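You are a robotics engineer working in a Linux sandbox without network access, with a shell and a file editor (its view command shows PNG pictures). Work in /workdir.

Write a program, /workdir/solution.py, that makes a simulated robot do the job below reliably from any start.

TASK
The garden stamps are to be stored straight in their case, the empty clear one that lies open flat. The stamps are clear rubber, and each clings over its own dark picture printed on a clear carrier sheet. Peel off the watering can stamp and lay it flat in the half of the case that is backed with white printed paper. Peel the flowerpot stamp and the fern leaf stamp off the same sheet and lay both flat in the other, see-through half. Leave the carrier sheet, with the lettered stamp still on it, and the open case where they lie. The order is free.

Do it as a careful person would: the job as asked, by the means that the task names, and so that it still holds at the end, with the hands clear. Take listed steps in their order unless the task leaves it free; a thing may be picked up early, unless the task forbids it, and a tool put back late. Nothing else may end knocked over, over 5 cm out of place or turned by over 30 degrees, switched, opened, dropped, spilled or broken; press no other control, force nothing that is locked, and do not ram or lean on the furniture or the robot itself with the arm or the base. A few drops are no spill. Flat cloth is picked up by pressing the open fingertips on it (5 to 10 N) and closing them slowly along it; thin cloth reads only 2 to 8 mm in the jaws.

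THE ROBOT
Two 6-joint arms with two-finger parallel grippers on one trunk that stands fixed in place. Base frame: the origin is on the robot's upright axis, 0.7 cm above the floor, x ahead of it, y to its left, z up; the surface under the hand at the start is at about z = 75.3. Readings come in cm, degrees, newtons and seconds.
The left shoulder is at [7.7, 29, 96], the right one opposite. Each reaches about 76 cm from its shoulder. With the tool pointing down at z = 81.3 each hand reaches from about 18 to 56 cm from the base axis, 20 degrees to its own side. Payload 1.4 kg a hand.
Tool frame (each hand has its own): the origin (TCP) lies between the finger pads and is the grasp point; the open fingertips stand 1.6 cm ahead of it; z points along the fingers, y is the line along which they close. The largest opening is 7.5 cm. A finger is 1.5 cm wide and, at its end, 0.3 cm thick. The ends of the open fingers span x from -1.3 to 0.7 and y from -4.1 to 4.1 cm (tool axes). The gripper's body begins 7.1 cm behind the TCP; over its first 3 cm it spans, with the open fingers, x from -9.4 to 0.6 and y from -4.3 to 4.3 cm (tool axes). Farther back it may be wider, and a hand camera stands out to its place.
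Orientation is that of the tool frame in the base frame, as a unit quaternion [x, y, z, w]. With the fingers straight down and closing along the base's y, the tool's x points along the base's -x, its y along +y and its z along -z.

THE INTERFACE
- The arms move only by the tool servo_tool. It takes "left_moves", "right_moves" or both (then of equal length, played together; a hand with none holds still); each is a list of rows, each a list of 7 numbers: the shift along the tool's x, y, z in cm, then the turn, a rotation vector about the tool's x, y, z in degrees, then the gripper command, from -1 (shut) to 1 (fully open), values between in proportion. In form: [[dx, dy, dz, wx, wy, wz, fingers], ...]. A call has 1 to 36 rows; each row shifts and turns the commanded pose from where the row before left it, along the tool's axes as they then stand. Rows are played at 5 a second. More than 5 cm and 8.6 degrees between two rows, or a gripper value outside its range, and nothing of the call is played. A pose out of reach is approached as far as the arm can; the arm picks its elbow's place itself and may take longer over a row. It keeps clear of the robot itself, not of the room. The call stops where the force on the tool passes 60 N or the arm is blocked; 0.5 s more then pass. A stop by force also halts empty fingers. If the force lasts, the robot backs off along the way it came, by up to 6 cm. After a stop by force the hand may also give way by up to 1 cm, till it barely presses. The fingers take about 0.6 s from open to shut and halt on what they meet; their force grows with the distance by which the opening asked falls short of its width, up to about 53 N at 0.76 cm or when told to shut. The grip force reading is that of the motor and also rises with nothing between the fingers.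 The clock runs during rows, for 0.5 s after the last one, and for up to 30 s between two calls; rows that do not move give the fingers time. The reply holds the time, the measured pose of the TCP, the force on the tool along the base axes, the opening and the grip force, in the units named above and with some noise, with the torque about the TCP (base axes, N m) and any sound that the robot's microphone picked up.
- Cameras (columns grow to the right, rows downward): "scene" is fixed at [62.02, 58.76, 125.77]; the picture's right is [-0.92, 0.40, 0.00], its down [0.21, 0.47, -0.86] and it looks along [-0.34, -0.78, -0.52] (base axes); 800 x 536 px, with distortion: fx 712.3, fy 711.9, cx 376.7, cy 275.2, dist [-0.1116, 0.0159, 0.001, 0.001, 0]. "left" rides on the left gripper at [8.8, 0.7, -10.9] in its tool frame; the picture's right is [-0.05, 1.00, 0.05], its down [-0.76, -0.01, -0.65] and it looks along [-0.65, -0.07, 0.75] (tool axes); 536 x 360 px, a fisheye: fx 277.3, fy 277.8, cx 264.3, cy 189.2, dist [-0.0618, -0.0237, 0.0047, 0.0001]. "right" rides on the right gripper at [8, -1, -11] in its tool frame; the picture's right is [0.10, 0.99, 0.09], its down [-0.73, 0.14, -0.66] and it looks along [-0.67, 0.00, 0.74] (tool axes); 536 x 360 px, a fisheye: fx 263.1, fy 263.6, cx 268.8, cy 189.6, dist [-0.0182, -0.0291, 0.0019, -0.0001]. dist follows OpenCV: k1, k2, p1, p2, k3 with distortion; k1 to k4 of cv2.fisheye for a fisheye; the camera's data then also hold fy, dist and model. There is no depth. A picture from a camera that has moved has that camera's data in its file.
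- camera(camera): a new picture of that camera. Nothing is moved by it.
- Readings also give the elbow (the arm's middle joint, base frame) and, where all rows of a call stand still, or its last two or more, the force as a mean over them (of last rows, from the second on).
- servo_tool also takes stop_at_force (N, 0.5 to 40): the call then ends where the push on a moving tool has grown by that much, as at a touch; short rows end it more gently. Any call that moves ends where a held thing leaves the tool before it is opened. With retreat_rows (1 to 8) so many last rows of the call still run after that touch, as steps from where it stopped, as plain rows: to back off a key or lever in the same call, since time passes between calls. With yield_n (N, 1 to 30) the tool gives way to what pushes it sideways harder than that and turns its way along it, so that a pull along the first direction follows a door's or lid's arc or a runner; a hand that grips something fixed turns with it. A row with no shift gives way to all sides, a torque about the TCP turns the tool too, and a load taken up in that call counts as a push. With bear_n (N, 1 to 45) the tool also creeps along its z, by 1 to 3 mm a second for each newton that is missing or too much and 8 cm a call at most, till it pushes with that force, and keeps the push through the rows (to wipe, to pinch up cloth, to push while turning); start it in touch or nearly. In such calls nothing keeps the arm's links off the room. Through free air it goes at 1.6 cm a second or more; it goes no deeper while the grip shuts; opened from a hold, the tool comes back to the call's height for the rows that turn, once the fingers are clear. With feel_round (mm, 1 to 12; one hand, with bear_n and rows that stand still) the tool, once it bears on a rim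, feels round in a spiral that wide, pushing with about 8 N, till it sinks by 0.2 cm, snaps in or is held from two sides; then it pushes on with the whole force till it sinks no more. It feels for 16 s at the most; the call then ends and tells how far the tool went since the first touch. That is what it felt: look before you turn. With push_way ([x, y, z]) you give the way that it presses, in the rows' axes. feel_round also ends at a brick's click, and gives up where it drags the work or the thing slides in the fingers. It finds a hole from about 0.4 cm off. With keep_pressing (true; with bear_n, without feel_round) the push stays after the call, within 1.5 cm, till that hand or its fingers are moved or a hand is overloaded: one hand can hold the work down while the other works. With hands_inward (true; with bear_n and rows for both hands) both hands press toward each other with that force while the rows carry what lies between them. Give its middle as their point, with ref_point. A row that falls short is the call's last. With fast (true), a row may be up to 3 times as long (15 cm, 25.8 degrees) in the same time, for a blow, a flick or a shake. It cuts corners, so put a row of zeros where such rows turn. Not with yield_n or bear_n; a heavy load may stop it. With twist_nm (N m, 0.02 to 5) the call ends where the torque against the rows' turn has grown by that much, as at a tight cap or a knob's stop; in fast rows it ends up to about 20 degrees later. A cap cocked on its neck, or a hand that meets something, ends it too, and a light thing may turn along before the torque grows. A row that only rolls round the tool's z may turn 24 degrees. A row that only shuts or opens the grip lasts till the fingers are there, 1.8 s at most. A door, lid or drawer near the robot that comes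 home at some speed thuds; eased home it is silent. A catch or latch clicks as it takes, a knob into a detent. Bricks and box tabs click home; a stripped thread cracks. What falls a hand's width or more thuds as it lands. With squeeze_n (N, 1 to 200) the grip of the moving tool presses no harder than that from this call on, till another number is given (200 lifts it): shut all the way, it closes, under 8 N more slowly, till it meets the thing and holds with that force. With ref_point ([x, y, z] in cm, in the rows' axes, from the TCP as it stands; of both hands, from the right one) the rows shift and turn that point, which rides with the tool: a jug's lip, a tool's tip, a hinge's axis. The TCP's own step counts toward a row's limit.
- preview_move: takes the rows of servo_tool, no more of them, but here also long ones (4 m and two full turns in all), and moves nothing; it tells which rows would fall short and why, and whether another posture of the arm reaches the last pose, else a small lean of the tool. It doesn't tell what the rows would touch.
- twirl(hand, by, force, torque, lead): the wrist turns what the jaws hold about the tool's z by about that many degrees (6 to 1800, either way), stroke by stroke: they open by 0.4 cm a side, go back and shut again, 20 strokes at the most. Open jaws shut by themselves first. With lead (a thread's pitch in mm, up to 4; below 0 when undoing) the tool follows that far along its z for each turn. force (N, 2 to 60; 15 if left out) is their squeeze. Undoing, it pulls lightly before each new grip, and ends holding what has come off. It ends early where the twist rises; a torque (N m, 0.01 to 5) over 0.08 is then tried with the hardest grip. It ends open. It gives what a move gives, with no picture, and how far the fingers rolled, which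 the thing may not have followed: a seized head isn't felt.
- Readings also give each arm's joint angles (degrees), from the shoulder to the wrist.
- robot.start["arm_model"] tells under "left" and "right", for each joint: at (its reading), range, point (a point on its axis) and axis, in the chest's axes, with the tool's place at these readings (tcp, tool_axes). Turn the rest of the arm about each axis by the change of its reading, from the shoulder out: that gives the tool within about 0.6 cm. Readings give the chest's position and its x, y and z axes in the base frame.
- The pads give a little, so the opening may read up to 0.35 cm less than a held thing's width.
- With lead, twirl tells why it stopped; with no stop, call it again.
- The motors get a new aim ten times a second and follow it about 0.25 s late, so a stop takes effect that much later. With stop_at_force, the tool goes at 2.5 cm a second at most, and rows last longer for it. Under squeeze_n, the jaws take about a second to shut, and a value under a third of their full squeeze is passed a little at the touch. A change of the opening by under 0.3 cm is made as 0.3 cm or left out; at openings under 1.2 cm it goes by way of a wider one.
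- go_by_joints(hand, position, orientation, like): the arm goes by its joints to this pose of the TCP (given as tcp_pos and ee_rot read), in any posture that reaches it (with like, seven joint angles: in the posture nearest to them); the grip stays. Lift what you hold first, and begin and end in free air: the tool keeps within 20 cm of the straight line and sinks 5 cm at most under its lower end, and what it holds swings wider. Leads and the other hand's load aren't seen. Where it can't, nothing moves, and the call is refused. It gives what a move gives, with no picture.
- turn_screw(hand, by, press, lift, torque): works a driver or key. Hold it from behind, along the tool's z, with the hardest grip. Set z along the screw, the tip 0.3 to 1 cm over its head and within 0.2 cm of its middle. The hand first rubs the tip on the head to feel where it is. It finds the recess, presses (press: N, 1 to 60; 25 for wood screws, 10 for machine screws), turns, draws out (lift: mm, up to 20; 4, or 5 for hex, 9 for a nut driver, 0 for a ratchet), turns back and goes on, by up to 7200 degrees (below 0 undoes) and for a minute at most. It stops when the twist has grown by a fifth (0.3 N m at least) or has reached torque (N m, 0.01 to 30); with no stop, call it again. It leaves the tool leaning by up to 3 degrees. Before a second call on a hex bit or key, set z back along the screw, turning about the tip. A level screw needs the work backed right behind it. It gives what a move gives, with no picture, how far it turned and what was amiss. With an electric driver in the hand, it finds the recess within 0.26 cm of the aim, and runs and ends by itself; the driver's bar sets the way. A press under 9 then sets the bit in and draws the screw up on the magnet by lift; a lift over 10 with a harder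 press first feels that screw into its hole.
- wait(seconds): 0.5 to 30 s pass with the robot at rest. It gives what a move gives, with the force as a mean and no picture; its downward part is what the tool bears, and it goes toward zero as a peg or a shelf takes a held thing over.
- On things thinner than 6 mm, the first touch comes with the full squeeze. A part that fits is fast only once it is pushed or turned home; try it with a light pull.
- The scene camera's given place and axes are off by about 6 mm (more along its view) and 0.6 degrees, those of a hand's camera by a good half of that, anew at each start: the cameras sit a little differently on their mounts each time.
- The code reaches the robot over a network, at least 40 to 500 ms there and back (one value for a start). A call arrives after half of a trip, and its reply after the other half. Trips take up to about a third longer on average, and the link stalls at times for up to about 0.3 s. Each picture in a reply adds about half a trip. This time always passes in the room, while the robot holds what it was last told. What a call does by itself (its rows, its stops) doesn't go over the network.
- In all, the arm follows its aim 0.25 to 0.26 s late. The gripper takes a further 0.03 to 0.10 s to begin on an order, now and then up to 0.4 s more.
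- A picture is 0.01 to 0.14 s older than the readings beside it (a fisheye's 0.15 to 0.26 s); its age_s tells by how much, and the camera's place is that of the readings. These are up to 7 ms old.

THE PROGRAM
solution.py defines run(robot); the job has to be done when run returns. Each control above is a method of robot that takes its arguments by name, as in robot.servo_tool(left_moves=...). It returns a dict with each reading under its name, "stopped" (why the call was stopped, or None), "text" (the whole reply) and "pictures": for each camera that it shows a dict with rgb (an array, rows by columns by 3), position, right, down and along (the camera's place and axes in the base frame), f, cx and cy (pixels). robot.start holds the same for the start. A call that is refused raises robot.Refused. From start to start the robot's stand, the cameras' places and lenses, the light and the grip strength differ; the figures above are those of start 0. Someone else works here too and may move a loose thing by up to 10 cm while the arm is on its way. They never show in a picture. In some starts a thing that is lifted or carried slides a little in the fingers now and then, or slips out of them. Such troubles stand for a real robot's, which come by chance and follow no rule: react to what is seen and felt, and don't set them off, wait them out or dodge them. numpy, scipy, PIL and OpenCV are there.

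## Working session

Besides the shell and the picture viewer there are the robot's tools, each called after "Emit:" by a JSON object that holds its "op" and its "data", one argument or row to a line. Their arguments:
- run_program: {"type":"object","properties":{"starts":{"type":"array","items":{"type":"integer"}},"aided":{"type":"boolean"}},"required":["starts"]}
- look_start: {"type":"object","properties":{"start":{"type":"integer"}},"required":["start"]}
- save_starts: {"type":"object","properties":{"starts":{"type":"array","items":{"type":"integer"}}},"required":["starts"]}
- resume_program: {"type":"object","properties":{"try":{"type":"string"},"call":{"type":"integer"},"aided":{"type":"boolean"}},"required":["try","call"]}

Start 0 reads:
t: 0.0
left_tcp_pos: [30.73, 12.94, 99.85]
left_ee_rot: [0.0, 1.0, -0.004, -0.001]
left_force: [1.4, 0.5, 0.6]
left_moment: [-0.02, -0.03, 0.0]
left_gripper_width: 7.5
left_grip_force: 0.1
left_joint angles: [30.1, 14.4, 0.0, 84.1, 81.3, 89.5, 30.1]
left_elbow: [13.4, 25.71, 121.6]
right_tcp_pos: [37.6, -11.95, 91.74]
right_ee_rot: [-0.001, 1.0, 0.004, 0.002]
right_force: [-0.9, -0.1, -0.3]
right_moment: [-0.01, 0.02, 0.0]
right_gripper_width: 7.5
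right_grip_force: 0.1
right_joint angles: [26.5, 29.8, 0.0, 81.1, 68.7, 89.7, 26.4]
right_elbow: [19.51, -23.31, 118.9]
chest position: [-0.0, 0.01, 96.01]
chest axes: [[1.0, 0.0, 0.0], [0.0, 1.0, 0.0], [0.0, 0.0, 1.0]]
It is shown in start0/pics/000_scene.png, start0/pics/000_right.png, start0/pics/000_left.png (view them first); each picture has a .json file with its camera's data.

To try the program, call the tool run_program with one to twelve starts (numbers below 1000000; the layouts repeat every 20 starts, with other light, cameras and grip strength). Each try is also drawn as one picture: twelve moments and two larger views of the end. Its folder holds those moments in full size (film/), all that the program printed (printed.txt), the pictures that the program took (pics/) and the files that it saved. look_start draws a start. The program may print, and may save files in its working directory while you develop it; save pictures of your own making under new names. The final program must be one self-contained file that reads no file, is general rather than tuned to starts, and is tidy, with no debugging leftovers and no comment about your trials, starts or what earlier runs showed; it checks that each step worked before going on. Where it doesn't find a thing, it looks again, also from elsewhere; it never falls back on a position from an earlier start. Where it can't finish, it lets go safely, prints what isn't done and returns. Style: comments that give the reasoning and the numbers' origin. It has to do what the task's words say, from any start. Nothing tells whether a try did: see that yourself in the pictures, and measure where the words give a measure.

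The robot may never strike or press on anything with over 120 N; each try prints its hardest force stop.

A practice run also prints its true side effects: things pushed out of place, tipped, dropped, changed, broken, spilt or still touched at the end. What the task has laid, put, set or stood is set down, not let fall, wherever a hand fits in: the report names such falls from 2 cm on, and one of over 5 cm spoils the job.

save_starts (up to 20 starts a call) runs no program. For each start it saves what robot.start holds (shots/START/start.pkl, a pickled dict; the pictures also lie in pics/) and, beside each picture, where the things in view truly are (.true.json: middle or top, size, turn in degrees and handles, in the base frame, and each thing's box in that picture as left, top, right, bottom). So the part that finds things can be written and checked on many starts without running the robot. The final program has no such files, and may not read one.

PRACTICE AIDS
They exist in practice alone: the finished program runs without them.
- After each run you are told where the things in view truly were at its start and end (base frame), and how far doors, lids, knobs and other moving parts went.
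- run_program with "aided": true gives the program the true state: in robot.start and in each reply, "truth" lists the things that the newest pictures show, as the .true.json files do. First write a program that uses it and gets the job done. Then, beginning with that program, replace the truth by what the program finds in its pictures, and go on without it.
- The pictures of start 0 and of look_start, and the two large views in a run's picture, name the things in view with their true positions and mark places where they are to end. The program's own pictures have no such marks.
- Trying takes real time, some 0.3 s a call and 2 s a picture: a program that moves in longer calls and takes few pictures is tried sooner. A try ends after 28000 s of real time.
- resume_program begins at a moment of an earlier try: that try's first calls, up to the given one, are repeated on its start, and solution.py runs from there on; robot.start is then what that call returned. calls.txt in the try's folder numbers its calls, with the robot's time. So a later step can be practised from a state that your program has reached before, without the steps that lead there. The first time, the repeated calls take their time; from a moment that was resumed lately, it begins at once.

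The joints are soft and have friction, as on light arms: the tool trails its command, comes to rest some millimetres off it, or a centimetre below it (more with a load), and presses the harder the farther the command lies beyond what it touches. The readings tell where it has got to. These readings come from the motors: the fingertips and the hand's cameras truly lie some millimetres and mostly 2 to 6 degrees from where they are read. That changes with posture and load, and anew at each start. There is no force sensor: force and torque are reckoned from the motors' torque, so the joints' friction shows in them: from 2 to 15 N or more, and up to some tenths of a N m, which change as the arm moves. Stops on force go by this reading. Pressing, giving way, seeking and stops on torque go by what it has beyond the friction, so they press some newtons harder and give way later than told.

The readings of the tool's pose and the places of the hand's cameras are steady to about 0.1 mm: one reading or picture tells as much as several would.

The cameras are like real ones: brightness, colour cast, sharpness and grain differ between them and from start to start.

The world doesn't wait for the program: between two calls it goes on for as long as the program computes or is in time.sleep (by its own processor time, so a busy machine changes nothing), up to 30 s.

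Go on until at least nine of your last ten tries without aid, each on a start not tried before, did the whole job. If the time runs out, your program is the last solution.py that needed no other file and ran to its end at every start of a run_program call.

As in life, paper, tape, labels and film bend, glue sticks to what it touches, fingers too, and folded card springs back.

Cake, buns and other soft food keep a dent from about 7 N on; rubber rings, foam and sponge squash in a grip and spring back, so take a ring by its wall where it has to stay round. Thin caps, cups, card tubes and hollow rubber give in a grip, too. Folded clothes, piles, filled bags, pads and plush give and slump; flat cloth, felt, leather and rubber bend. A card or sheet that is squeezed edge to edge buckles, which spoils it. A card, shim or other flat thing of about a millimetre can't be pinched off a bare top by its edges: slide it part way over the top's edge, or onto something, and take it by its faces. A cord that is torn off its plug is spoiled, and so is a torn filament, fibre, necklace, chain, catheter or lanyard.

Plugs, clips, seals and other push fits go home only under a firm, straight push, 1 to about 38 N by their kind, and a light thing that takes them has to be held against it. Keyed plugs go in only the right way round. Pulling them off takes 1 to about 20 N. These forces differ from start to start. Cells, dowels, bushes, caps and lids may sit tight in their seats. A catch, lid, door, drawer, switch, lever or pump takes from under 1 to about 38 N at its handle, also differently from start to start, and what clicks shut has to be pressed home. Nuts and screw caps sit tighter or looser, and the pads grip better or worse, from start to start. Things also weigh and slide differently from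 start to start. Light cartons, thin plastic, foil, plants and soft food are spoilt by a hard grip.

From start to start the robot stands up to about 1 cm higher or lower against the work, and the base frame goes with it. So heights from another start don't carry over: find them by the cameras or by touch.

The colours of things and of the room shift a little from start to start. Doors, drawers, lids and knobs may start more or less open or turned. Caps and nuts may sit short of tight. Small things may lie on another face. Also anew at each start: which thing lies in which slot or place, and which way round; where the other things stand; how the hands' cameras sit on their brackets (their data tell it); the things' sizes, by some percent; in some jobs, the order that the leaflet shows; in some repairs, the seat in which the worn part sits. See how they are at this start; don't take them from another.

```bash
cd /workdir; ls -laR . | head -50; cat start0/pics/*.json; nproc; free -g; python3 -c "import cv2, numpy, scipy; print(cv2.__version__, numpy.__version__, scipy.__version__)"; pip list 2>/dev/null
```

```text
.:
total 16
drwxr-xr-x  4 agent agent 4096 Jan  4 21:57 .
drwxr-xr-x 22 root  root  4096 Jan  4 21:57 ..
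drwxr-xr-x  2 agent agent 4096 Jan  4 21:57 pics
drwxr-xr-x  3 agent agent 4096 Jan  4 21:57 start0

./pics:
total 8
drwxr-xr-x 2 agent agent 4096 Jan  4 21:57 .
drwxr-xr-x 4 agent agent 4096 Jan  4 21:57 ..

./start0:
total 12
drwxr-xr-x 3 agent agent 4096 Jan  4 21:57 .
drwxr-xr-x 4 agent agent 4096 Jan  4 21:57 ..
drwxr-xr-x 2 agent agent 4096 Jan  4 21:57 pics

./start0/pics:
total 1076
drwxr-xr-x 2 agent agent   4096 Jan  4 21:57 .
drwxr-xr-x 3 agent agent   4096 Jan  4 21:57 ..
-rw-r--r-- 1 agent agent    273 Jan  1  1970 000_left.json
-rw-r--r-- 1 agent agent 232599 Jan  1  1970 000_left.png
-rw-r--r-- 1 agent agent    275 Jan  1  1970 000_right.json
-rw-r--r-- 1 agent agent 230546 Jan  1  1970 000_right.png
-rw-r--r-- 1 agent agent    272 Jan  1  1970 000_scene.json
-rw-r--r-- 1 agent agent 612100 Jan  1  1970 000_scene.png
{"position": [21.93, 13.74, 110.73], "right": [0.0501, 0.9974, -0.0519], "down": [0.757, -0.004, 0.6535], "along": [0.6516, -0.0721, -0.7551], "f": 277.3, "cx": 264.3, "cy": 189.2, "fy": 277.8, "dist": [-0.0618, -0.0237, 0.0047, 0.0001], "model": "fisheye", "age_s": 0.179}{"position": [29.62, -13.09, 102.76], "right": [-0.101, 0.9912, -0.0849], "down": [0.7319, 0.1318, 0.6685], "along": [0.6739, 0.0054, -0.7388], "f": 263.1, "cx": 268.8, "cy": 189.6, "fy": 263.6, "dist": [-0.0182, -0.0291, 0.0019, -0.0001], "model": "fisheye", "age_s": 0.153}{"position": [62.02, 58.76, 125.77], "right": [-0.9162, 0.4007, 0.0], "down": [0.2073, 0.4739, -0.8558], "along": [-0.3429, -0.7841, -0.5172], "f": 712.3, "cx": 376.7, "cy": 275.2, "fy": 711.9, "dist": [-0.1116, 0.0159, 0.001, 0.001, 0], "model": "radial", "age_s": 0.101}2
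               total        used        free      shared  buff/cache   available
Mem:               3           0           3           0           0           3
Swap:              0           0           0
4.12.0 2.3.5 1.16.1
```

View /workdir/start0/pics/000_scene.png

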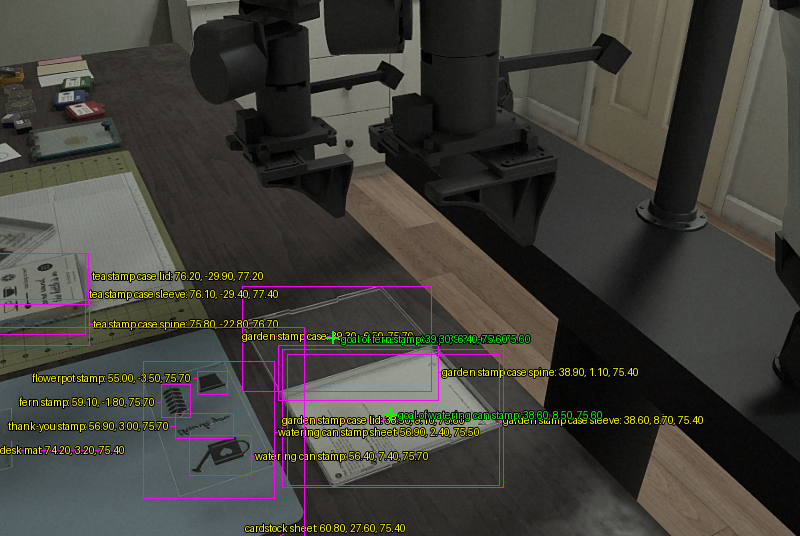

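View /workdir/start0/pics/000_right.png

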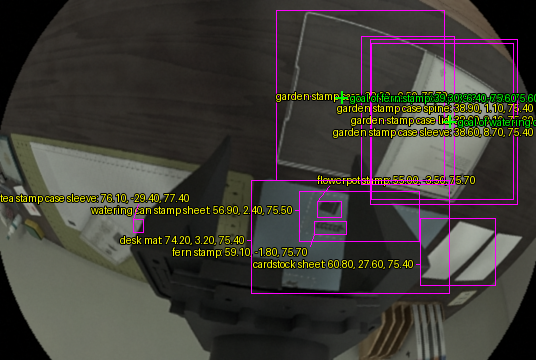

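View /workdir/start0/pics/000_left.png

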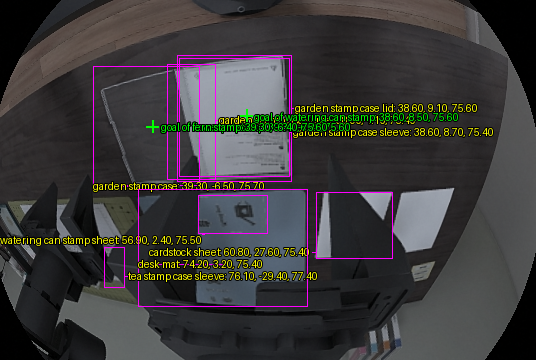

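Emit:
{"op": "save_starts", "data": {
  "starts": [0,1,2,3,4,5,6,7,8,9,10,11,12,13,14,15,16,17,18,19]
}}

```text
shots/0: start.pkl, pics/000_scene.true.json, pics/000_right.true.json, pics/000_left.true.json
shots/1: start.pkl, pics/000_scene.true.json, pics/000_right.true.json, pics/000_left.true.json
shots/2: start.pkl, pics/000_scene.true.json, pics/000_right.true.json, pics/000_left.true.json
shots/3: start.pkl, pics/000_scene.true.json, pics/000_right.true.json, pics/000_left.true.json
shots/4: start.pkl, pics/000_scene.true.json, pics/000_right.true.json, pics/000_left.true.json
shots/5: start.pkl, pics/000_scene.true.json, pics/000_right.true.json, pics/000_left.true.json
shots/6: start.pkl, pics/000_scene.true.json, pics/000_right.true.json, pics/000_left.true.json
shots/7: start.pkl, pics/000_scene.true.json, pics/000_right.true.json, pics/000_left.true.json
shots/8: start.pkl, pics/000_scene.true.json, pics/000_right.true.json, pics/000_left.true.json
shots/9: start.pkl, pics/000_scene.true.json, pics/000_right.true.json, pics/000_left.true.json
shots/10: start.pkl, pics/000_scene.true.json, pics/000_right.true.json, pics/000_left.true.json
shots/11: start.pkl, pics/000_scene.true.json, pics/000_right.true.json, pics/000_left.true.json
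shots/12: start.pkl, pics/000_scene.true.json, pics/000_right.true.json, pics/000_left.true.json
shots/13: start.pkl, pics/000_scene.true.json, pics/000_right.true.json, pics/000_left.true.json
shots/14: start.pkl, pics/000_scene.true.json, pics/000_right.true.json, pics/000_left.true.json
shots/15: start.pkl, pics/000_scene.true.json, pics/000_right.true.json, pics/000_left.true.json
shots/16: start.pkl, pics/000_scene.true.json, pics/000_right.true.json, pics/000_left.true.json
shots/17: start.pkl, pics/000_scene.true.json, pics/000_right.true.json, pics/000_left.true.json
shots/18: start.pkl, pics/000_scene.true.json, pics/000_right.true.json, pics/000_left.true.json
shots/19: start.pkl, pics/000_scene.true.json, pics/000_right.true.json, pics/000_left.true.json
```

```bash
cd /workdir; ls shots/0/pics; cat shots/0/pics/000_scene.true.json; python3 -c "
import pickle
d=pickle.load(open('shots/0/start.pkl','rb'))
for k,v in d.items():
    if k!='pictures': print(k, ':', v)
    else:
        for c,p in v.items(): print(c,{a:(b if a!='rgb' else b.shape) for a,b in p.items()})
"
```

```text
000_left.json
000_left.png
000_left.true.json
000_right.json
000_right.png
000_right.true.json
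000_scene.json
000_scene.png
000_scene.true.json
{"time_s": 0.0, "things": [{"name": "watering can stamp", "centre": [56.4, 7.4, 75.7], "size": [6.3, 3.6, 0.3], "yaw": 3.0, "tilt": 0, "foot_top_z": [75.6, 75.8], "box": [189, 435, 251, 475]}, {"name": "garden stamp case cover tray", "top": [38.6, 8.5, 75.6], "size": [12.4, 18.2], "yaw": -87.0}, {"name": "flowerpot stamp", "centre": [55.0, -3.5, 75.7], "size": [3.1, 3.0, 0.3], "yaw": 3.0, "tilt": 0, "foot_top_z": [75.6, 75.8], "box": [197, 371, 227, 395]}, {"name": "garden stamp case base tray", "top": [39.3, -6.4, 75.6], "size": [12.4, 18.2], "yaw": -87.0}, {"name": "fern stamp", "centre": [59.1, -1.8, 75.7], "size": [2.2, 5.6, 0.3], "yaw": 3.0, "tilt": 0, "foot_top_z": [75.6, 75.8], "box": [161, 384, 190, 417]}, {"name": "garden stamp case", "centre": [39.3, -6.5, 75.7], "size": [13.2, 19.0, 0.7], "yaw": -87.0, "tilt": 0, "foot_top_z": [75.3, 76.1], "box": [242, 286, 431, 391]}, {"name": "garden stamp case spine", "centre": [38.9, 1.1, 75.4], "moves": "turns", "axis": [-1.0, -0.04, 0.0], "pivot": [39.0, 0.4, 75.3], "now": 90.0, "shut_open": [0.0, 90.0], "box": [278, 345, 438, 400]}, {"name": "garden stamp case lid", "centre": [38.6, 9.1, 75.6], "handles": [[38.3, 15.3, 75.5]], "moves": "turns", "axis": [-1.0, -0.04, 0.0], "pivot": [38.9, 1.9, 75.3], "now": 90.0, "shut_open": [0.0, 90.0], "box": [282, 349, 503, 487]}, {"name": "garden stamp case sleeve", "centre": [38.6, 8.7, 75.4], "handles": [[47.9, 9.0, 75.4]], "moves": "turns", "axis": [-0.04, 1.0, 0.0], "pivot": [29.3, 8.2, 75.3], "now": -0.0, "shut_open": [0.0, 5.0], "box": [287, 354, 499, 485]}, {"name": "watering can stamp sheet", "centre": [56.9, 2.4, 75.5], "size": [9.2, 17.6, 0.0], "yaw": 3.0, "tilt": 0, "foot_top_z": [75.5, 75.6], "box": [143, 361, 274, 498]},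 {"name": "thank-you stamp", "centre": [56.9, 3.0, 75.7], "size": [5.8, 1.8, 0.3], "yaw": 3.0, "tilt": 0, "foot_top_z": [75.6, 75.8], "box": [175, 413, 233, 438]}, {"name": "cardstock sheet", "centre": [60.8, 27.6, 75.4], "corners": [[69.9, 33.9, 75.4], [51.8, 34.1, 75.4], [51.7, 21.4, 75.4], [69.8, 21.2, 75.4]], "top_z": 75.4, "own_corners": [[51.8, 34.1, 75.4], [51.7, 21.4, 75.4], [69.8, 21.2, 75.4], [69.9, 33.9, 75.4]], "lies_open": 1.0, "box": [245, 549, 322, 573]}, {"name": "tea stamp case spine", "centre": [75.8, -22.8, 76.7], "moves": "turns", "axis": [-1.0, -0.04, 0.0], "pivot": [75.8, -22.6, 75.9], "now": -0.0, "shut_open": [0.0, 90.0], "box": [-55, 299, 89, 345]}, {"name": "desk mat", "centre": [74.2, 3.2, 75.4], "size": [32.0, 45.0, 0.2], "yaw": -87.0, "tilt": 0, "foot_top_z": [75.3, 75.5], "box": [-55, 327, 304, 572]}, {"name": "tea stamp case sleeve", "centre": [76.1, -29.4, 77.4], "handles": [[85.4, -29.0, 77.4]], "moves": "turns", "axis": [0.04, -1.0, 0.0], "pivot": [66.9, -29.8, 77.4], "now": -0.0, "shut_open": [0.0, 5.0], "box": [-55, 253, 85, 334]}, {"name": "tea stamp case lid", "centre": [76.2, -29.9, 77.2], "handles": [[76.4, -36.0, 77.2]], "moves": "turns", "axis": [-1.0, -0.04, 0.0], "pivot": [75.8, -22.6, 77.4], "now": -0.0, "shut_open": [0.0, 90.0], "box": [-55, 253, 88, 304]}]}stopped : None
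text : t: 0.0
left_tcp_pos: [30.73, 12.94, 99.85]
left_ee_rot: [0.0, 1.0, -0.004, -0.001]
left_force: [1.4, 0.5, 0.6]
left_moment: [-0.02, -0.03, 0.0]
left_gripper_width: 7.5
left_grip_force: 0.1
left_joint angles: [30.1, 14.4, 0.0, 84.1, 81.3, 89.5, 30.1]
left_elbow: [13.4, 25.71, 121.6]
right_tcp_pos: [37.6, -11.95, 91.74]
right_ee_rot: [-0.001, 1.0, 0.004, 0.002]
right_force: [-0.9, -0.1, -0.3]
right_moment: [-0.01, 0.02, 0.0]
right_gripper_width: 7.5
right_grip_force: 0.1
right_joint angles: [26.5, 29.8, 0.0, 81.1, 68.7, 89.7, 26.4]
right_elbow: [19.51, -23.31, 118.9]
chest position: [-0.0, 0.01, 96.01]
chest axes: [[1.0, 0.0, 0.0], [0.0, 1.0, 0.0], [0.0, 0.0, 1.0]]
t : 0.0
left_tcp_pos : [30.73, 12.94, 99.85]
left_ee_rot : [0.0, 1.0, -0.004, -0.001]
left_force : [1.4, 0.5, 0.6]
left_moment : [-0.02, -0.03, 0.0]
left_gripper_width : 7.5
left_grip_force : 0.1
left_joint angles : [30.1, 14.4, 0.0, 84.1, 81.3, 89.5, 30.1]
left_elbow : [13.4, 25.71, 121.6]
right_tcp_pos : [37.6, -11.95, 91.74]
right_ee_rot : [-0.001, 1.0, 0.004, 0.002]
right_force : [-0.9, -0.1, -0.3]
right_moment : [-0.01, 0.02, 0.0]
right_gripper_width : 7.5
right_grip_force : 0.1
right_joint angles : [26.5, 29.8, 0.0, 81.1, 68.7, 89.7, 26.4]
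right_elbow : [19.51, -23.31, 118.9]
chest position : [-0.0, 0.01, 96.01]
chest axes : [[1.0, 0.0, 0.0], [0.0, 1.0, 0.0], [0.0, 0.0, 1.0]]
scene {'position': array([ 62.02,  58.76, 125.77]), 'right': array([-0.9162,  0.4007,  0.    ]), 'down': array([ 0.2073,  0.4739, -0.8558]), 'along': array([-0.3429, -0.7841, -0.5172]), 'f': 712.3, 'cx': 376.7, 'cy': 275.2, 'fy': 711.9, 'dist': array([-0.1116,  0.0159,  0.001 ,  0.001 ,  0.    ]), 'model': 'radial', 'age_s': 0.101, 'rgb': (536, 800, 3)}
right {'position': array([ 29.62, -13.09, 102.76]), 'right': array([-0.101 ,  0.9912, -0.0849]), 'down': array([0.7319, 0.1318, 0.6685]), 'along': array([ 0.6739,  0.0054, -0.7388]), 'f': 263.1, 'cx': 268.8, 'cy': 189.6, 'fy': 263.6, 'dist': array([-0.0182, -0.0291,  0.0019, -0.0001]), 'model': 'fisheye', 'age_s': 0.153, 'rgb': (360, 536, 3)}
left {'position': array([ 21.93,  13.74, 110.73]), 'right': array([ 0.0501,  0.9974, -0.0519]), 'down': array([ 0.757 , -0.004 ,  0.6535]), 'along': array([ 0.6516, -0.0721, -0.7551]), 'f': 277.3, 'cx': 264.3, 'cy': 189.2, 'fy': 277.8, 'dist': array([-0.0618, -0.0237,  0.0047,  0.0001]), 'model': 'fisheye', 'age_s': 0.179, 'rgb': (360, 536, 3)}
arm_model : {'left': {'at': [30.11, 14.41, 0.0, 84.12, 81.28, 89.52, 30.1], 'range': [[-148.0, 173.0], [-88.0, 118.0], [0.0, 0.0], [2.0, 175.0], [-88.0, 88.0], [2.0, 178.0], [-118.0, 118.0]], 'point': [[6.0, 30.0, -4.09], [7.73, 28.99, 0.0], [7.73, 28.99, 0.0], [13.41, 25.7, 25.57], [35.14, 13.1, 27.87], [38.58, 11.1, 20.49], [35.16, 13.05, 16.94]], 'axis': [[0.0, 0.0, -1.0], [0.5017, 0.865, 0.0], [0.0, 0.0, 0.0], [0.5017, 0.865, 0.0], [0.5017, 0.865, 0.0], [0.865, -0.5017, 0.0035], [0.0011, 0.0089, 1.0]], 'slides': [False, False, False, False, False, False, False], 'tcp': [30.74, 12.94, 3.85], 'tool_axes':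 [[-1.0, 0.0002, 0.0011], [0.0002, 1.0, -0.0089], [-0.0011, -0.0089, -1.0]]}, 'right': {'at': [26.52, 29.75, 0.0, 81.14, 68.75, 89.69, 26.45], 'range': [[-148.0, 173.0], [-88.0, 118.0], [0.0, 0.0], [2.0, 175.0], [-88.0, 88.0], [2.0, 178.0], [-118.0, 118.0]], 'point': [[6.0, -30.0, -4.09], [7.79, -29.1, 0.0], [7.79, -29.1, 0.0], [19.51, -23.25, 22.92], [41.91, -12.08, 19.79], [45.48, -10.29, 12.41], [41.96, -12.03, 8.86]], 'axis': [[0.0, 0.0, 1.0], [-0.4466, 0.8948, 0.0], [0.0, 0.0, 0.0], [-0.4466, 0.8948, 0.0], [-0.4466, 0.8948, 0.0], [-0.8947, -0.4465, -0.0064], [0.0033, 0.0077, -1.0]], 'slides': [False, False, False, False, False, False, False], 'tcp': [37.6, -11.94, -4.25], 'tool_axes': [[-1.0, -0.0014, -0.0033], [-0.0014, 1.0, 0.0077], [0.0033, 0.0077, -1.0]]}}
```

View /workdir/shots/0/pics/000_scene.png

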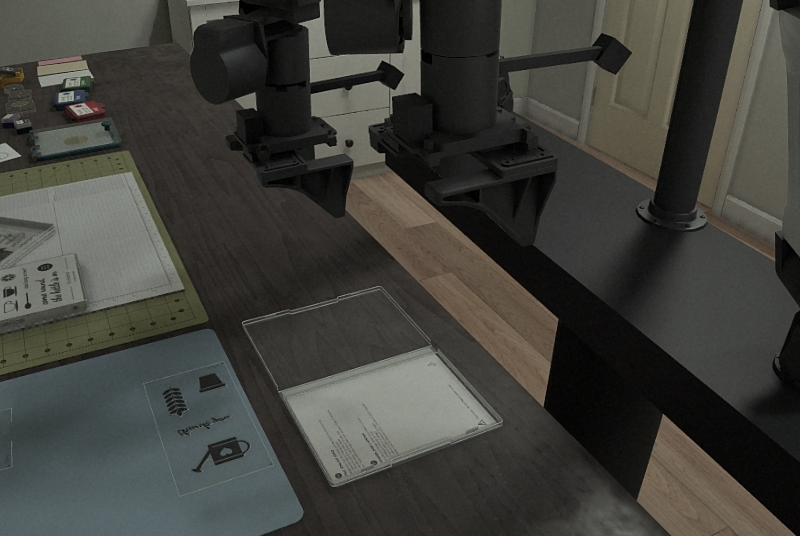

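```bash
cd /workdir; mkdir -p dev; cat > dev/lay.py <<'E'
import json,pickle,numpy as np
for s in range(20):
    T={}
    for c in ['scene','left','right']:
        for t in json.load(open(f'shots/{s}/pics/000_{c}.true.json'))['things']: T[t['name']]=t
    d=pickle.load(open(f'shots/{s}/start.pkl','rb'))
    def f(n):
        t=T.get(n)
        if not t: return 'NA'
        return f"{t.get('centre',t.get('top'))}{t['size'][:2]}y{t['yaw']:.0f}".replace(' ','')
    print(s,'sheet',f('watering can stamp sheet'),'can',f('watering can stamp'),'pot',f('flowerpot stamp'),'fern',f('fern stamp'),'ty',f('thank-you stamp'))
    print('    cover',f('garden stamp case cover tray'),'base',f('garden stamp case base tray'),'cam',d['pictures']['scene']['position'], 'mat',f('desk mat'))
E
python3 dev/lay.py
python3 -c "
import cv2,numpy as np
ims=[cv2.resize(cv2.imread(f'shots/{s}/pics/000_scene.png'),(400,268),interpolation=cv2.INTER_AREA) for s in range(20)]
cv2.imwrite('dev/m.png',np.vstack([np.hstack(ims[i*4:i*4+4]) for i in range(5)]))
"
```

```text
0 sheet [56.9,2.4,75.5][9.2,17.6]y3 can [56.4,7.4,75.7][6.3,3.6]y3 pot [55.0,-3.5,75.7][3.1,3.0]y3 fern [59.1,-1.8,75.7][2.2,5.6]y3 ty [56.9,3.0,75.7][5.8,1.8]y3
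    cover [38.6,8.5,75.6][12.4,18.2]y-87 base [39.3,-6.4,75.6][12.4,18.2]y-87 cam [ 62.02  58.76 125.77] mat [74.2,3.2,75.4][32.0,45.0]y-87
1 sheet [49.8,4.0,76.8][9.2,17.6]y-6 can [50.0,9.0,77.0][6.3,3.6]y-6 pot [47.1,-1.6,77.0][3.1,3.0]y-6 fern [51.4,-0.5,77.0][2.2,5.6]y-6 ty [49.9,4.6,77.0][5.8,1.8]y-6
    cover [32.6,12.6,76.9][12.4,18.2]y-96 base [31.1,-2.2,76.9][12.4,18.2]y-96 cam [ 79.49 -11.02 142.23] mat NA
2 sheet [62.8,3.3,76.0][9.2,17.6]y5 can [62.1,8.3,76.1][6.3,3.6]y5 pot [61.0,-2.6,76.1][3.1,3.0]y5 fern [65.2,-0.9,76.1][2.2,5.6]y5 ty [62.7,3.9,76.1][5.8,1.8]y5
    cover [44.3,8.8,76.1][12.4,18.2]y-85 base [45.5,-6.1,76.1][12.4,18.2]y-85 cam [ 47.15  63.97 125.02] mat NA
3 sheet [49.2,-5.1,75.9][9.2,17.6]y-6 can [49.4,-0.1,76.0][6.3,3.6]y-6 pot [46.4,-10.7,76.0][3.1,3.0]y-6 fern [50.8,-9.7,76.0][2.2,5.6]y-6 ty [49.2,-4.6,76.0][5.8,1.8]y-6
    cover [31.9,3.5,75.9][12.4,18.2]y-96 base [30.5,-11.4,75.9][12.4,18.2]y-96 cam [ 58.38  64.31 150.84] mat [66.4,-6.8,75.7][32.0,45.0]y-96
4 sheet [60.9,5.0,77.2][9.2,17.6]y6 can [60.1,10.0,77.3][6.3,3.6]y6 pot [59.3,-1.0,77.3][3.1,3.0]y6 fern [63.4,0.9,77.3][2.2,5.6]y6 ty [60.8,5.6,77.3][5.8,1.8]y6
    cover [42.2,10.0,77.2][12.4,18.2]y-84 base [43.8,-4.8,77.2][12.4,18.2]y-84 cam [ 90.03  -6.13 145.05] mat NA
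5 sheet [44.3,-4.6,76.0][9.2,17.6]y-5 can [44.5,0.4,76.2][6.3,3.6]y-5 pot [41.6,-10.2,76.2][3.1,3.0]y-5 fern [45.9,-9.2,76.2][2.2,5.6]y-5 ty [44.3,-4.0,76.2][5.8,1.8]y-5
    cover [27.0,3.9,76.1][12.4,18.2]y-95 base [25.6,-10.9,76.1][12.4,18.2]y-95 cam [ 74.11  47.27 145.32] mat [61.5,-6.2,75.9][32.0,45.0]y-95
6 sheet [58.4,-6.4,76.8][9.2,17.6]y1 can [58.0,-1.4,76.9][6.3,3.6]y1 pot [56.3,-12.3,76.9][3.1,3.0]y1 fern [60.5,-10.8,76.9][2.2,5.6]y1 ty [58.4,-5.8,76.9][5.8,1.8]y1
    cover [40.2,0.0,76.8][12.4,18.2]y-89 base [40.6,-14.9,76.8][12.4,18.2]y-89 cam [ 82.04 -23.69 147.3 ] mat NA
7 sheet [50.5,-8.1,77.2][9.2,17.6]y0 can [50.1,-3.1,77.3][6.3,3.6]y0 pot [48.3,-13.9,77.3][3.1,3.0]y0 fern [52.5,-12.5,77.3][2.2,5.6]y0 ty [50.5,-7.5,77.3][5.8,1.8]y0
    cover [32.4,-1.3,77.2][12.4,18.2]y-90 base [32.5,-16.2,77.2][12.4,18.2]y-90 cam [ 77.72 -17.16 146.66] mat NA
8 sheet [44.5,1.1,75.7][9.2,17.6]y1 can [44.1,6.1,75.8][6.3,3.6]y1 pot [42.4,-4.7,75.8][3.1,3.0]y1 fern [46.6,-3.3,75.8][2.2,5.6]y1 ty [44.5,1.7,75.8][5.8,1.8]y1
    cover [26.4,7.8,75.8][12.4,18.2]y-89 base [26.6,-7.1,75.8][12.4,18.2]y-89 cam [ 19.78  87.   146.32] mat NA
9 sheet [59.4,7.8,75.4][9.2,17.6]y4 can [58.7,12.7,75.6][6.3,3.6]y4 pot [57.6,1.8,75.6][3.1,3.0]y4 fern [61.7,3.5,75.6][2.2,5.6]y4 ty [59.3,8.4,75.6][5.8,1.8]y4
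    cover [40.9,13.4,75.5][12.4,18.2]y-86 base [42.0,-1.5,75.5][12.4,18.2]y-86 cam [ 55.25 -53.09 130.65] mat NA
10 sheet [56.9,6.4,77.1][9.2,17.6]y5 can [56.2,11.3,77.3][6.3,3.6]y5 pot [55.2,0.4,77.3][3.1,3.0]y5 fern [59.3,2.2,77.3][2.2,5.6]y5 ty [56.8,7.0,77.3][5.8,1.8]y5
    cover [38.3,11.7,77.2][12.4,18.2]y-85 base [39.6,-3.2,77.2][12.4,18.2]y-85 cam [ 87.31 -14.   141.78] mat NA
11 sheet [49.1,0.2,77.2][9.2,17.6]y6 can [48.3,5.2,77.3][6.3,3.6]y6 pot [47.5,-5.8,77.4][3.1,3.0]y6 fern [51.6,-3.9,77.4][2.2,5.6]y6 ty [49.0,0.8,77.3][5.8,1.8]y6
    cover [30.5,5.2,77.3][12.4,18.2]y-84 base [32.0,-9.6,77.3][12.4,18.2]y-84 cam [ 52.22 -58.03 131.47] mat [66.3,2.1,77.1][32.0,45.0]y-84
12 sheet [56.2,-4.0,76.0][9.2,17.6]y4 can [55.6,0.9,76.2][6.3,3.6]y4 pot [54.4,-10.0,76.2][3.1,3.0]y4 fern [58.6,-8.3,76.2][2.2,5.6]y4 ty [56.2,-3.5,76.2][5.8,1.8]y4
    cover [37.7,1.5,76.1][12.4,18.2]y-86 base [38.8,-13.3,76.1][12.4,18.2]y-86 cam [ 72.5   61.4  147.08] mat NA
13 sheet [52.3,-2.9,76.4][9.2,17.6]y0 can [52.0,2.2,76.6][6.3,3.6]y0 pot [50.2,-8.7,76.6][3.1,3.0]y0 fern [54.4,-7.2,76.6][2.2,5.6]y0 ty [52.3,-2.3,76.6][5.8,1.8]y0
    cover [34.3,3.9,76.5][12.4,18.2]y-90 base [34.4,-11.0,76.5][12.4,18.2]y-90 cam [ 72.22  62.6  136.21] mat NA
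14 sheet [54.3,-0.1,75.3][9.2,17.6]y2 can [53.8,4.9,75.4][6.3,3.6]y2 pot [52.4,-6.0,75.4][3.1,3.0]y2 fern [56.5,-4.4,75.4][2.2,5.6]y2 ty [54.3,0.5,75.4][5.8,1.8]y2
    cover [36.1,6.1,75.4][12.4,18.2]y-88 base [36.7,-8.8,75.4][12.4,18.2]y-88 cam [ 67.41 -35.35 144.2 ] mat [71.6,0.6,75.2][32.0,45.0]y-88
15 sheet [46.7,-5.1,76.2][9.2,17.6]y4 can [46.1,-0.2,76.3][6.3,3.6]y4 pot [45.0,-11.1,76.3][3.1,3.0]y4 fern [49.1,-9.3,76.3][2.2,5.6]y4 ty [46.7,-4.5,76.3][5.8,1.8]y4
    cover [28.2,0.4,76.2][12.4,18.2]y-86 base [29.4,-14.5,76.2][12.4,18.2]y-86 cam [ 73.63   0.52 147.14] mat NA
16 sheet [57.7,4.8,76.9][9.2,17.6]y0 can [57.5,9.8,77.1][6.3,3.6]y0 pot [55.5,-1.0,77.1][3.1,3.0]y0 fern [59.7,0.4,77.1][2.2,5.6]y0 ty [57.7,5.4,77.1][5.8,1.8]y0
    cover [39.7,11.8,77.0][12.4,18.2]y-90 base [39.7,-3.1,77.0][12.4,18.2]y-90 cam [ 84.83   7.05 146.73] mat NA
17 sheet [62.5,0.3,75.5][9.2,17.6]y-4 can [62.7,5.3,75.7][6.3,3.6]y-4 pot [59.9,-5.3,75.7][3.1,3.0]y-4 fern [64.3,-4.2,75.7][2.2,5.6]y-4 ty [62.6,0.9,75.7][5.8,1.8]y-4
    cover [45.1,8.5,75.6][12.4,18.2]y-94 base [44.0,-6.3,75.6][12.4,18.2]y-94 cam [ 88.2  -18.37 143.83] mat NA
18 sheet [49.2,-2.4,77.0][9.2,17.6]y6 can [48.4,2.5,77.1][6.3,3.6]y6 pot [47.6,-8.4,77.1][3.1,3.0]y6 fern [51.6,-6.6,77.1][2.2,5.6]y6 ty [49.1,-1.8,77.1][5.8,1.8]y6
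    cover [30.6,2.6,77.1][12.4,18.2]y-84 base [32.0,-12.2,77.1][12.4,18.2]y-84 cam [ 76.48  -7.67 147.44] mat [66.4,-0.7,76.9][32.0,45.0]y-84
19 sheet [48.4,-2.6,77.0][9.2,17.6]y6 can [47.6,2.4,77.1][6.3,3.6]y6 pot [46.7,-8.6,77.1][3.1,3.0]y6 fern [50.8,-6.7,77.1][2.2,5.6]y6 ty [48.3,-2.0,77.1][5.8,1.8]y6
    cover [29.8,2.6,77.1][12.4,18.2]y-84 base [31.2,-12.3,77.1][12.4,18.2]y-84 cam [ 79.22  -8.7  149.32] mat NA
```

View /workdir/dev/m.png

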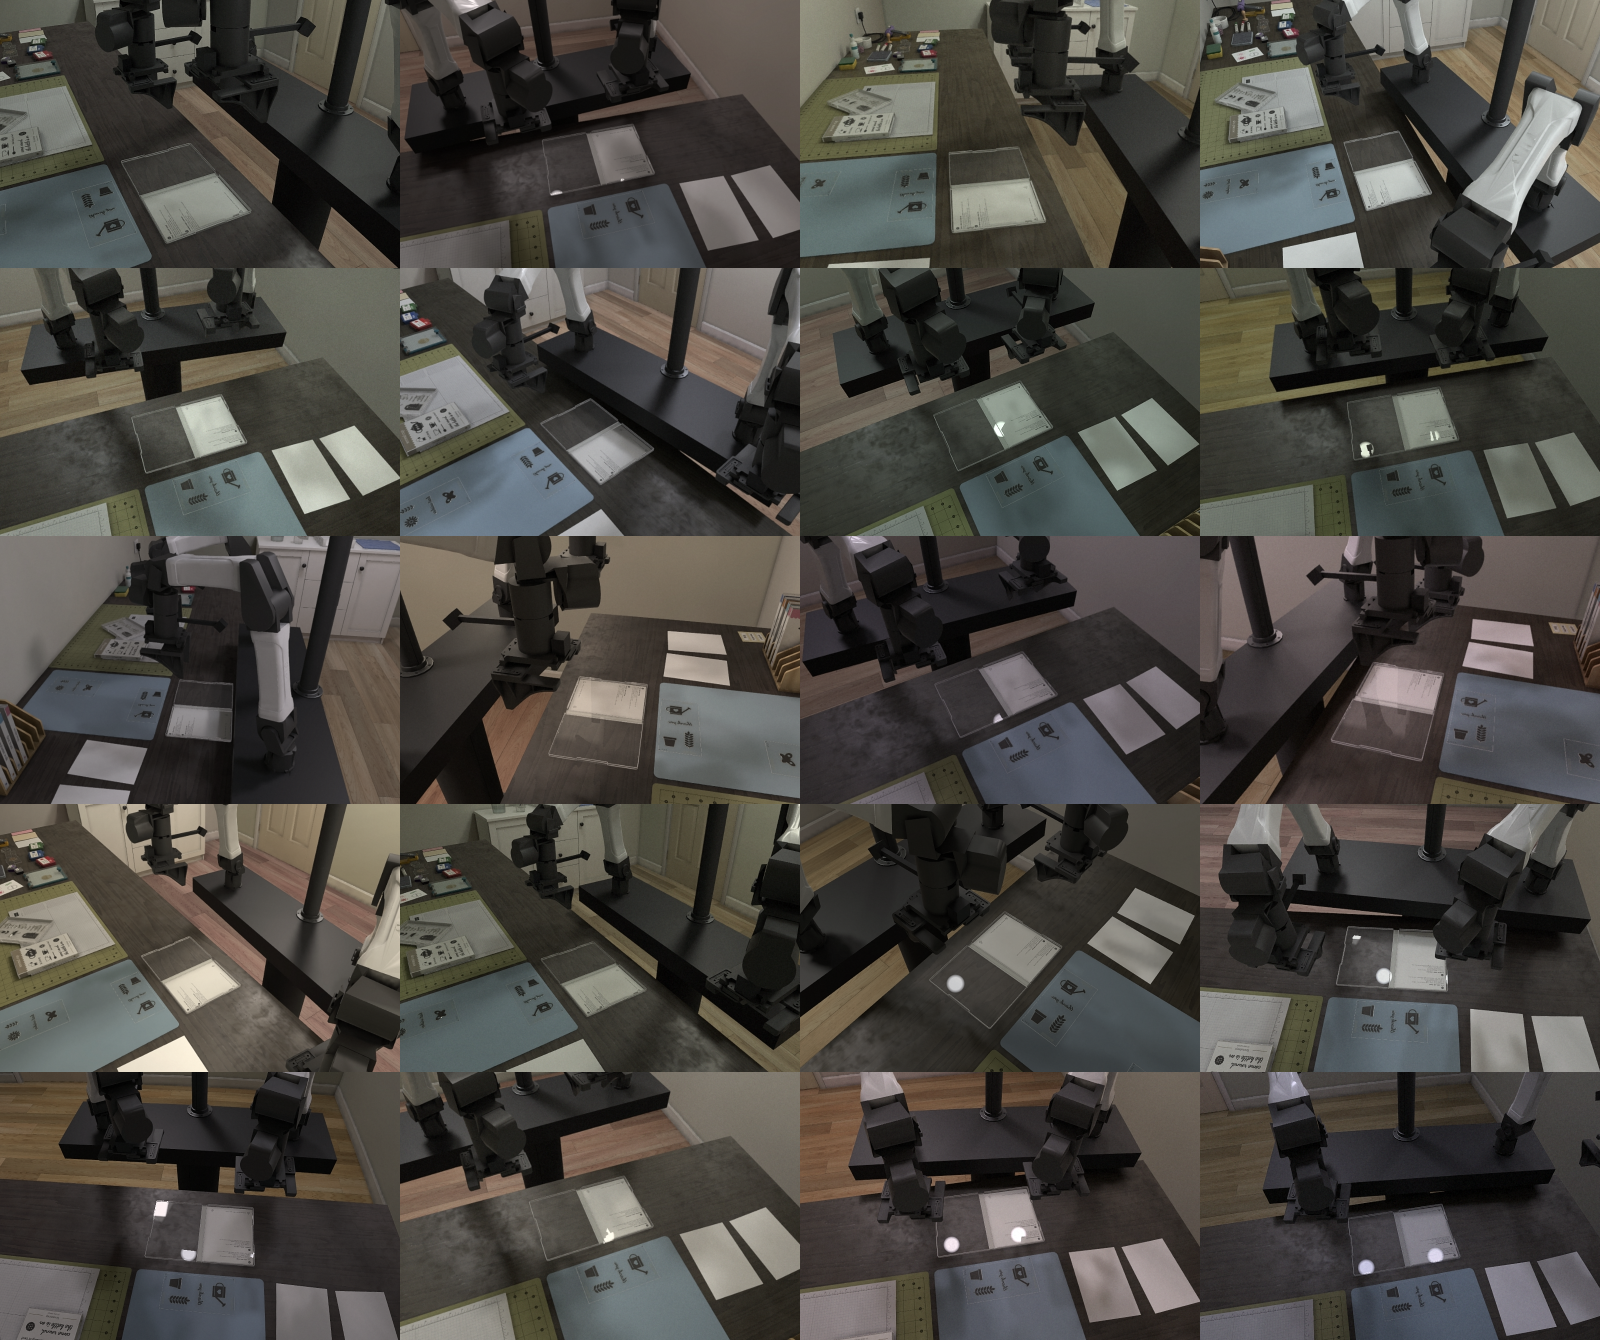

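```bash
cd /workdir; python3 -c "
import cv2,numpy as np
ims=[cv2.imread(f'shots/{s}/pics/000_{c}.png') for s in (0,5,8) for c in ('left','right')]
cv2.imwrite('dev/m.png',np.vstack([np.hstack(ims[i*2:i*2+2]) for i in range(3)]))
a=cv2.imread('shots/9/pics/000_scene.png')[0:300,60:460]; b=cv2.imread('shots/2/pics/000_scene.png')[0:300,330:730]
cv2.imwrite('dev/m2.png',cv2.resize(np.clip(np.hstack([a,b])*1.8,0,255).astype(np.uint8),None,fx=1.6,fy=1.6,interpolation=cv2.INTER_CUBIC))
"
cat > dev/cams.py <<'E'
import pickle,numpy as np
from scipy.spatial.transform import Rotation as R
np.set_printoptions(precision=2,suppress=True,linewidth=200)
for s in range(20):
    d=pickle.load(open(f'shots/{s}/start.pkl','rb'))
    o=[]
    for h in ('left','right'):
        p=d['pictures'][h]; Rt=R.from_quat(d[h+'_ee_rot']).as_matrix()
        o+=[np.array(d[h+'_tcp_pos']).round(0),Rt.T@(p['position']-d[h+'_tcp_pos']),Rt.T@p['along'],p['f']]
    print(s,*o,d['pictures']['scene']['f'],d['pictures']['scene']['rgb'].shape[:2])
E
python3 dev/cams.py
```

```text
0 [ 31.  13. 100.] [  8.82   0.71 -10.87] [-0.65 -0.07  0.75] 277.3 [ 38. -12.  92.] [  7.94  -1.04 -11.06] [-0.67 -0.    0.74] 263.1 712.3 (536, 800)
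1 [31. 13. 99.] [  8.43   0.35 -10.73] [-0.57 -0.02  0.82] 268.7 [ 31. -13.  96.] [  7.91  -0.85 -10.56] [-0.67  0.02  0.75] 264.3 583.3 (536, 800)
2 [31. 12. 96.] [  8.15   0.6  -10.5 ] [-0.58 -0.09  0.81] 278.4 [ 30. -14.  96.] [  8.68  -0.34 -10.76] [-0.59  0.01  0.81] 266.8 671.1 (536, 800)
3 [36. 48. 92.] [  8.73   0.27 -10.95] [-0.63 -0.09  0.77] 260.5 [ 35. -18.  94.] [  8.12  -0.86 -10.71] [-0.58  0.06  0.81] 260.9 684.6 (536, 800)
4 [ 30.  15. 100.] [  7.73   1.23 -10.57] [-0.59 -0.    0.81] 265.0 [ 31. -12.  95.] [  7.94  -0.24 -10.78] [-0.59 -0.    0.81] 259.2 573.5 (536, 800)
5 [29. 43. 97.] [  8.25   0.31 -10.64] [-0.65 -0.04  0.76] 264.0 [ 35. -18.  92.] [  7.97  -1.01 -10.67] [-0.65  0.03  0.76] 275.1 684.6 (536, 800)
6 [33.  6. 93.] [  8.     0.43 -10.89] [-0.62 -0.04  0.78] 280.9 [ 34. -19.  97.] [  8.56  -0.51 -10.86] [-0.67  0.05  0.74] 268.5 588.4 (536, 800)
7 [27.  5. 96.] [  8.54   0.45 -10.71] [-0.67  0.    0.74] 263.5 [ 28. -19. 102.] [  7.87  -0.75 -10.77] [-0.63  0.11  0.77] 267.9 595.2 (536, 800)
8 [ 30.  14. 100.] [  8.43   1.24 -10.6 ] [-0.65 -0.03  0.76] 267.1 [ 37. -20.  96.] [  8.81  -0.57 -11.11] [-0.59  0.08  0.8 ] 273.9 698.3 (536, 800)
9 [ 29.  17. 102.] [  8.86   1.08 -11.  ] [-0.64 -0.05  0.77] 282.4 [ 31. -12.  96.] [  8.34  -1.41 -10.67] [-0.63 -0.01  0.78] 273.9 671.1 (536, 800)
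10 [ 29.  16. 100.] [  8.53   0.73 -10.63] [-0.62 -0.08  0.78] 265.2 [ 36. -15.  93.] [  7.9   -0.44 -10.94] [-0.57  0.    0.82] 266.3 603.3 (536, 800)
11 [32. 10. 93.] [  7.7    1.33 -10.64] [-0.58  0.01  0.82] 257.8 [ 31. -12.  99.] [  8.34  -1.02 -10.61] [-0.66  0.1   0.75] 269.0 698.3 (536, 800)
12 [36. 49. 92.] [  7.77   0.9  -10.66] [-0.6  -0.04  0.8 ] 278.7 [ 33. -22. 100.] [  8.59  -1.23 -10.9 ] [-0.55  0.1   0.83] 265.8 657.8 (536, 800)
13 [28. 44. 98.] [  7.96   1.13 -10.89] [-0.64 -0.05  0.77] 259.3 [ 33. -22.  93.] [  8.43  -1.29 -10.79] [-0.66  0.06  0.75] 262.8 664.4 (536, 800)
14 [36. 16. 95.] [  8.38   0.94 -10.5 ] [-0.6  -0.09  0.79] 271.7 [ 31. -13.  98.] [  8.39  -1.38 -10.51] [-0.62  0.03  0.79] 266.2 664.4 (536, 800)
15 [32. 10. 92.] [  8.39   0.78 -10.76] [-0.57 -0.1   0.81] 273.3 [ 40. -25.  92.] [  8.38  -1.3  -10.53] [-0.65  0.09  0.75] 274.1 611.6 (536, 800)
16 [36. 17. 95.] [  7.9    0.61 -10.61] [-0.63 -0.02  0.78] 265.3 [ 31. -11.  98.] [  7.92  -0.34 -10.91] [-0.6   0.12  0.79] 277.1 604.8 (536, 800)
17 [ 26.   9. 101.] [  8.12   1.3  -10.87] [-0.57 -0.09  0.82] 261.0 [ 35. -18.  92.] [  7.88  -1.01 -10.99] [-0.62  0.11  0.78] 266.0 620.0 (536, 800)
18 [32. 10. 93.] [  8.5    0.34 -10.74] [-0.66 -0.09  0.74] 263.6 [ 36. -20.  93.] [  8.5   -0.57 -11.08] [-0.65  0.03  0.76] 280.1 598.6 (536, 800)
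19 [ 28.  44. 100.] [  8.35   0.25 -10.74] [-0.63 -0.03  0.78] 285.3 [ 33. -22.  96.] [  8.73  -0.37 -10.74] [-0.66  0.06  0.75] 264.5 629.8 (536, 800)
```

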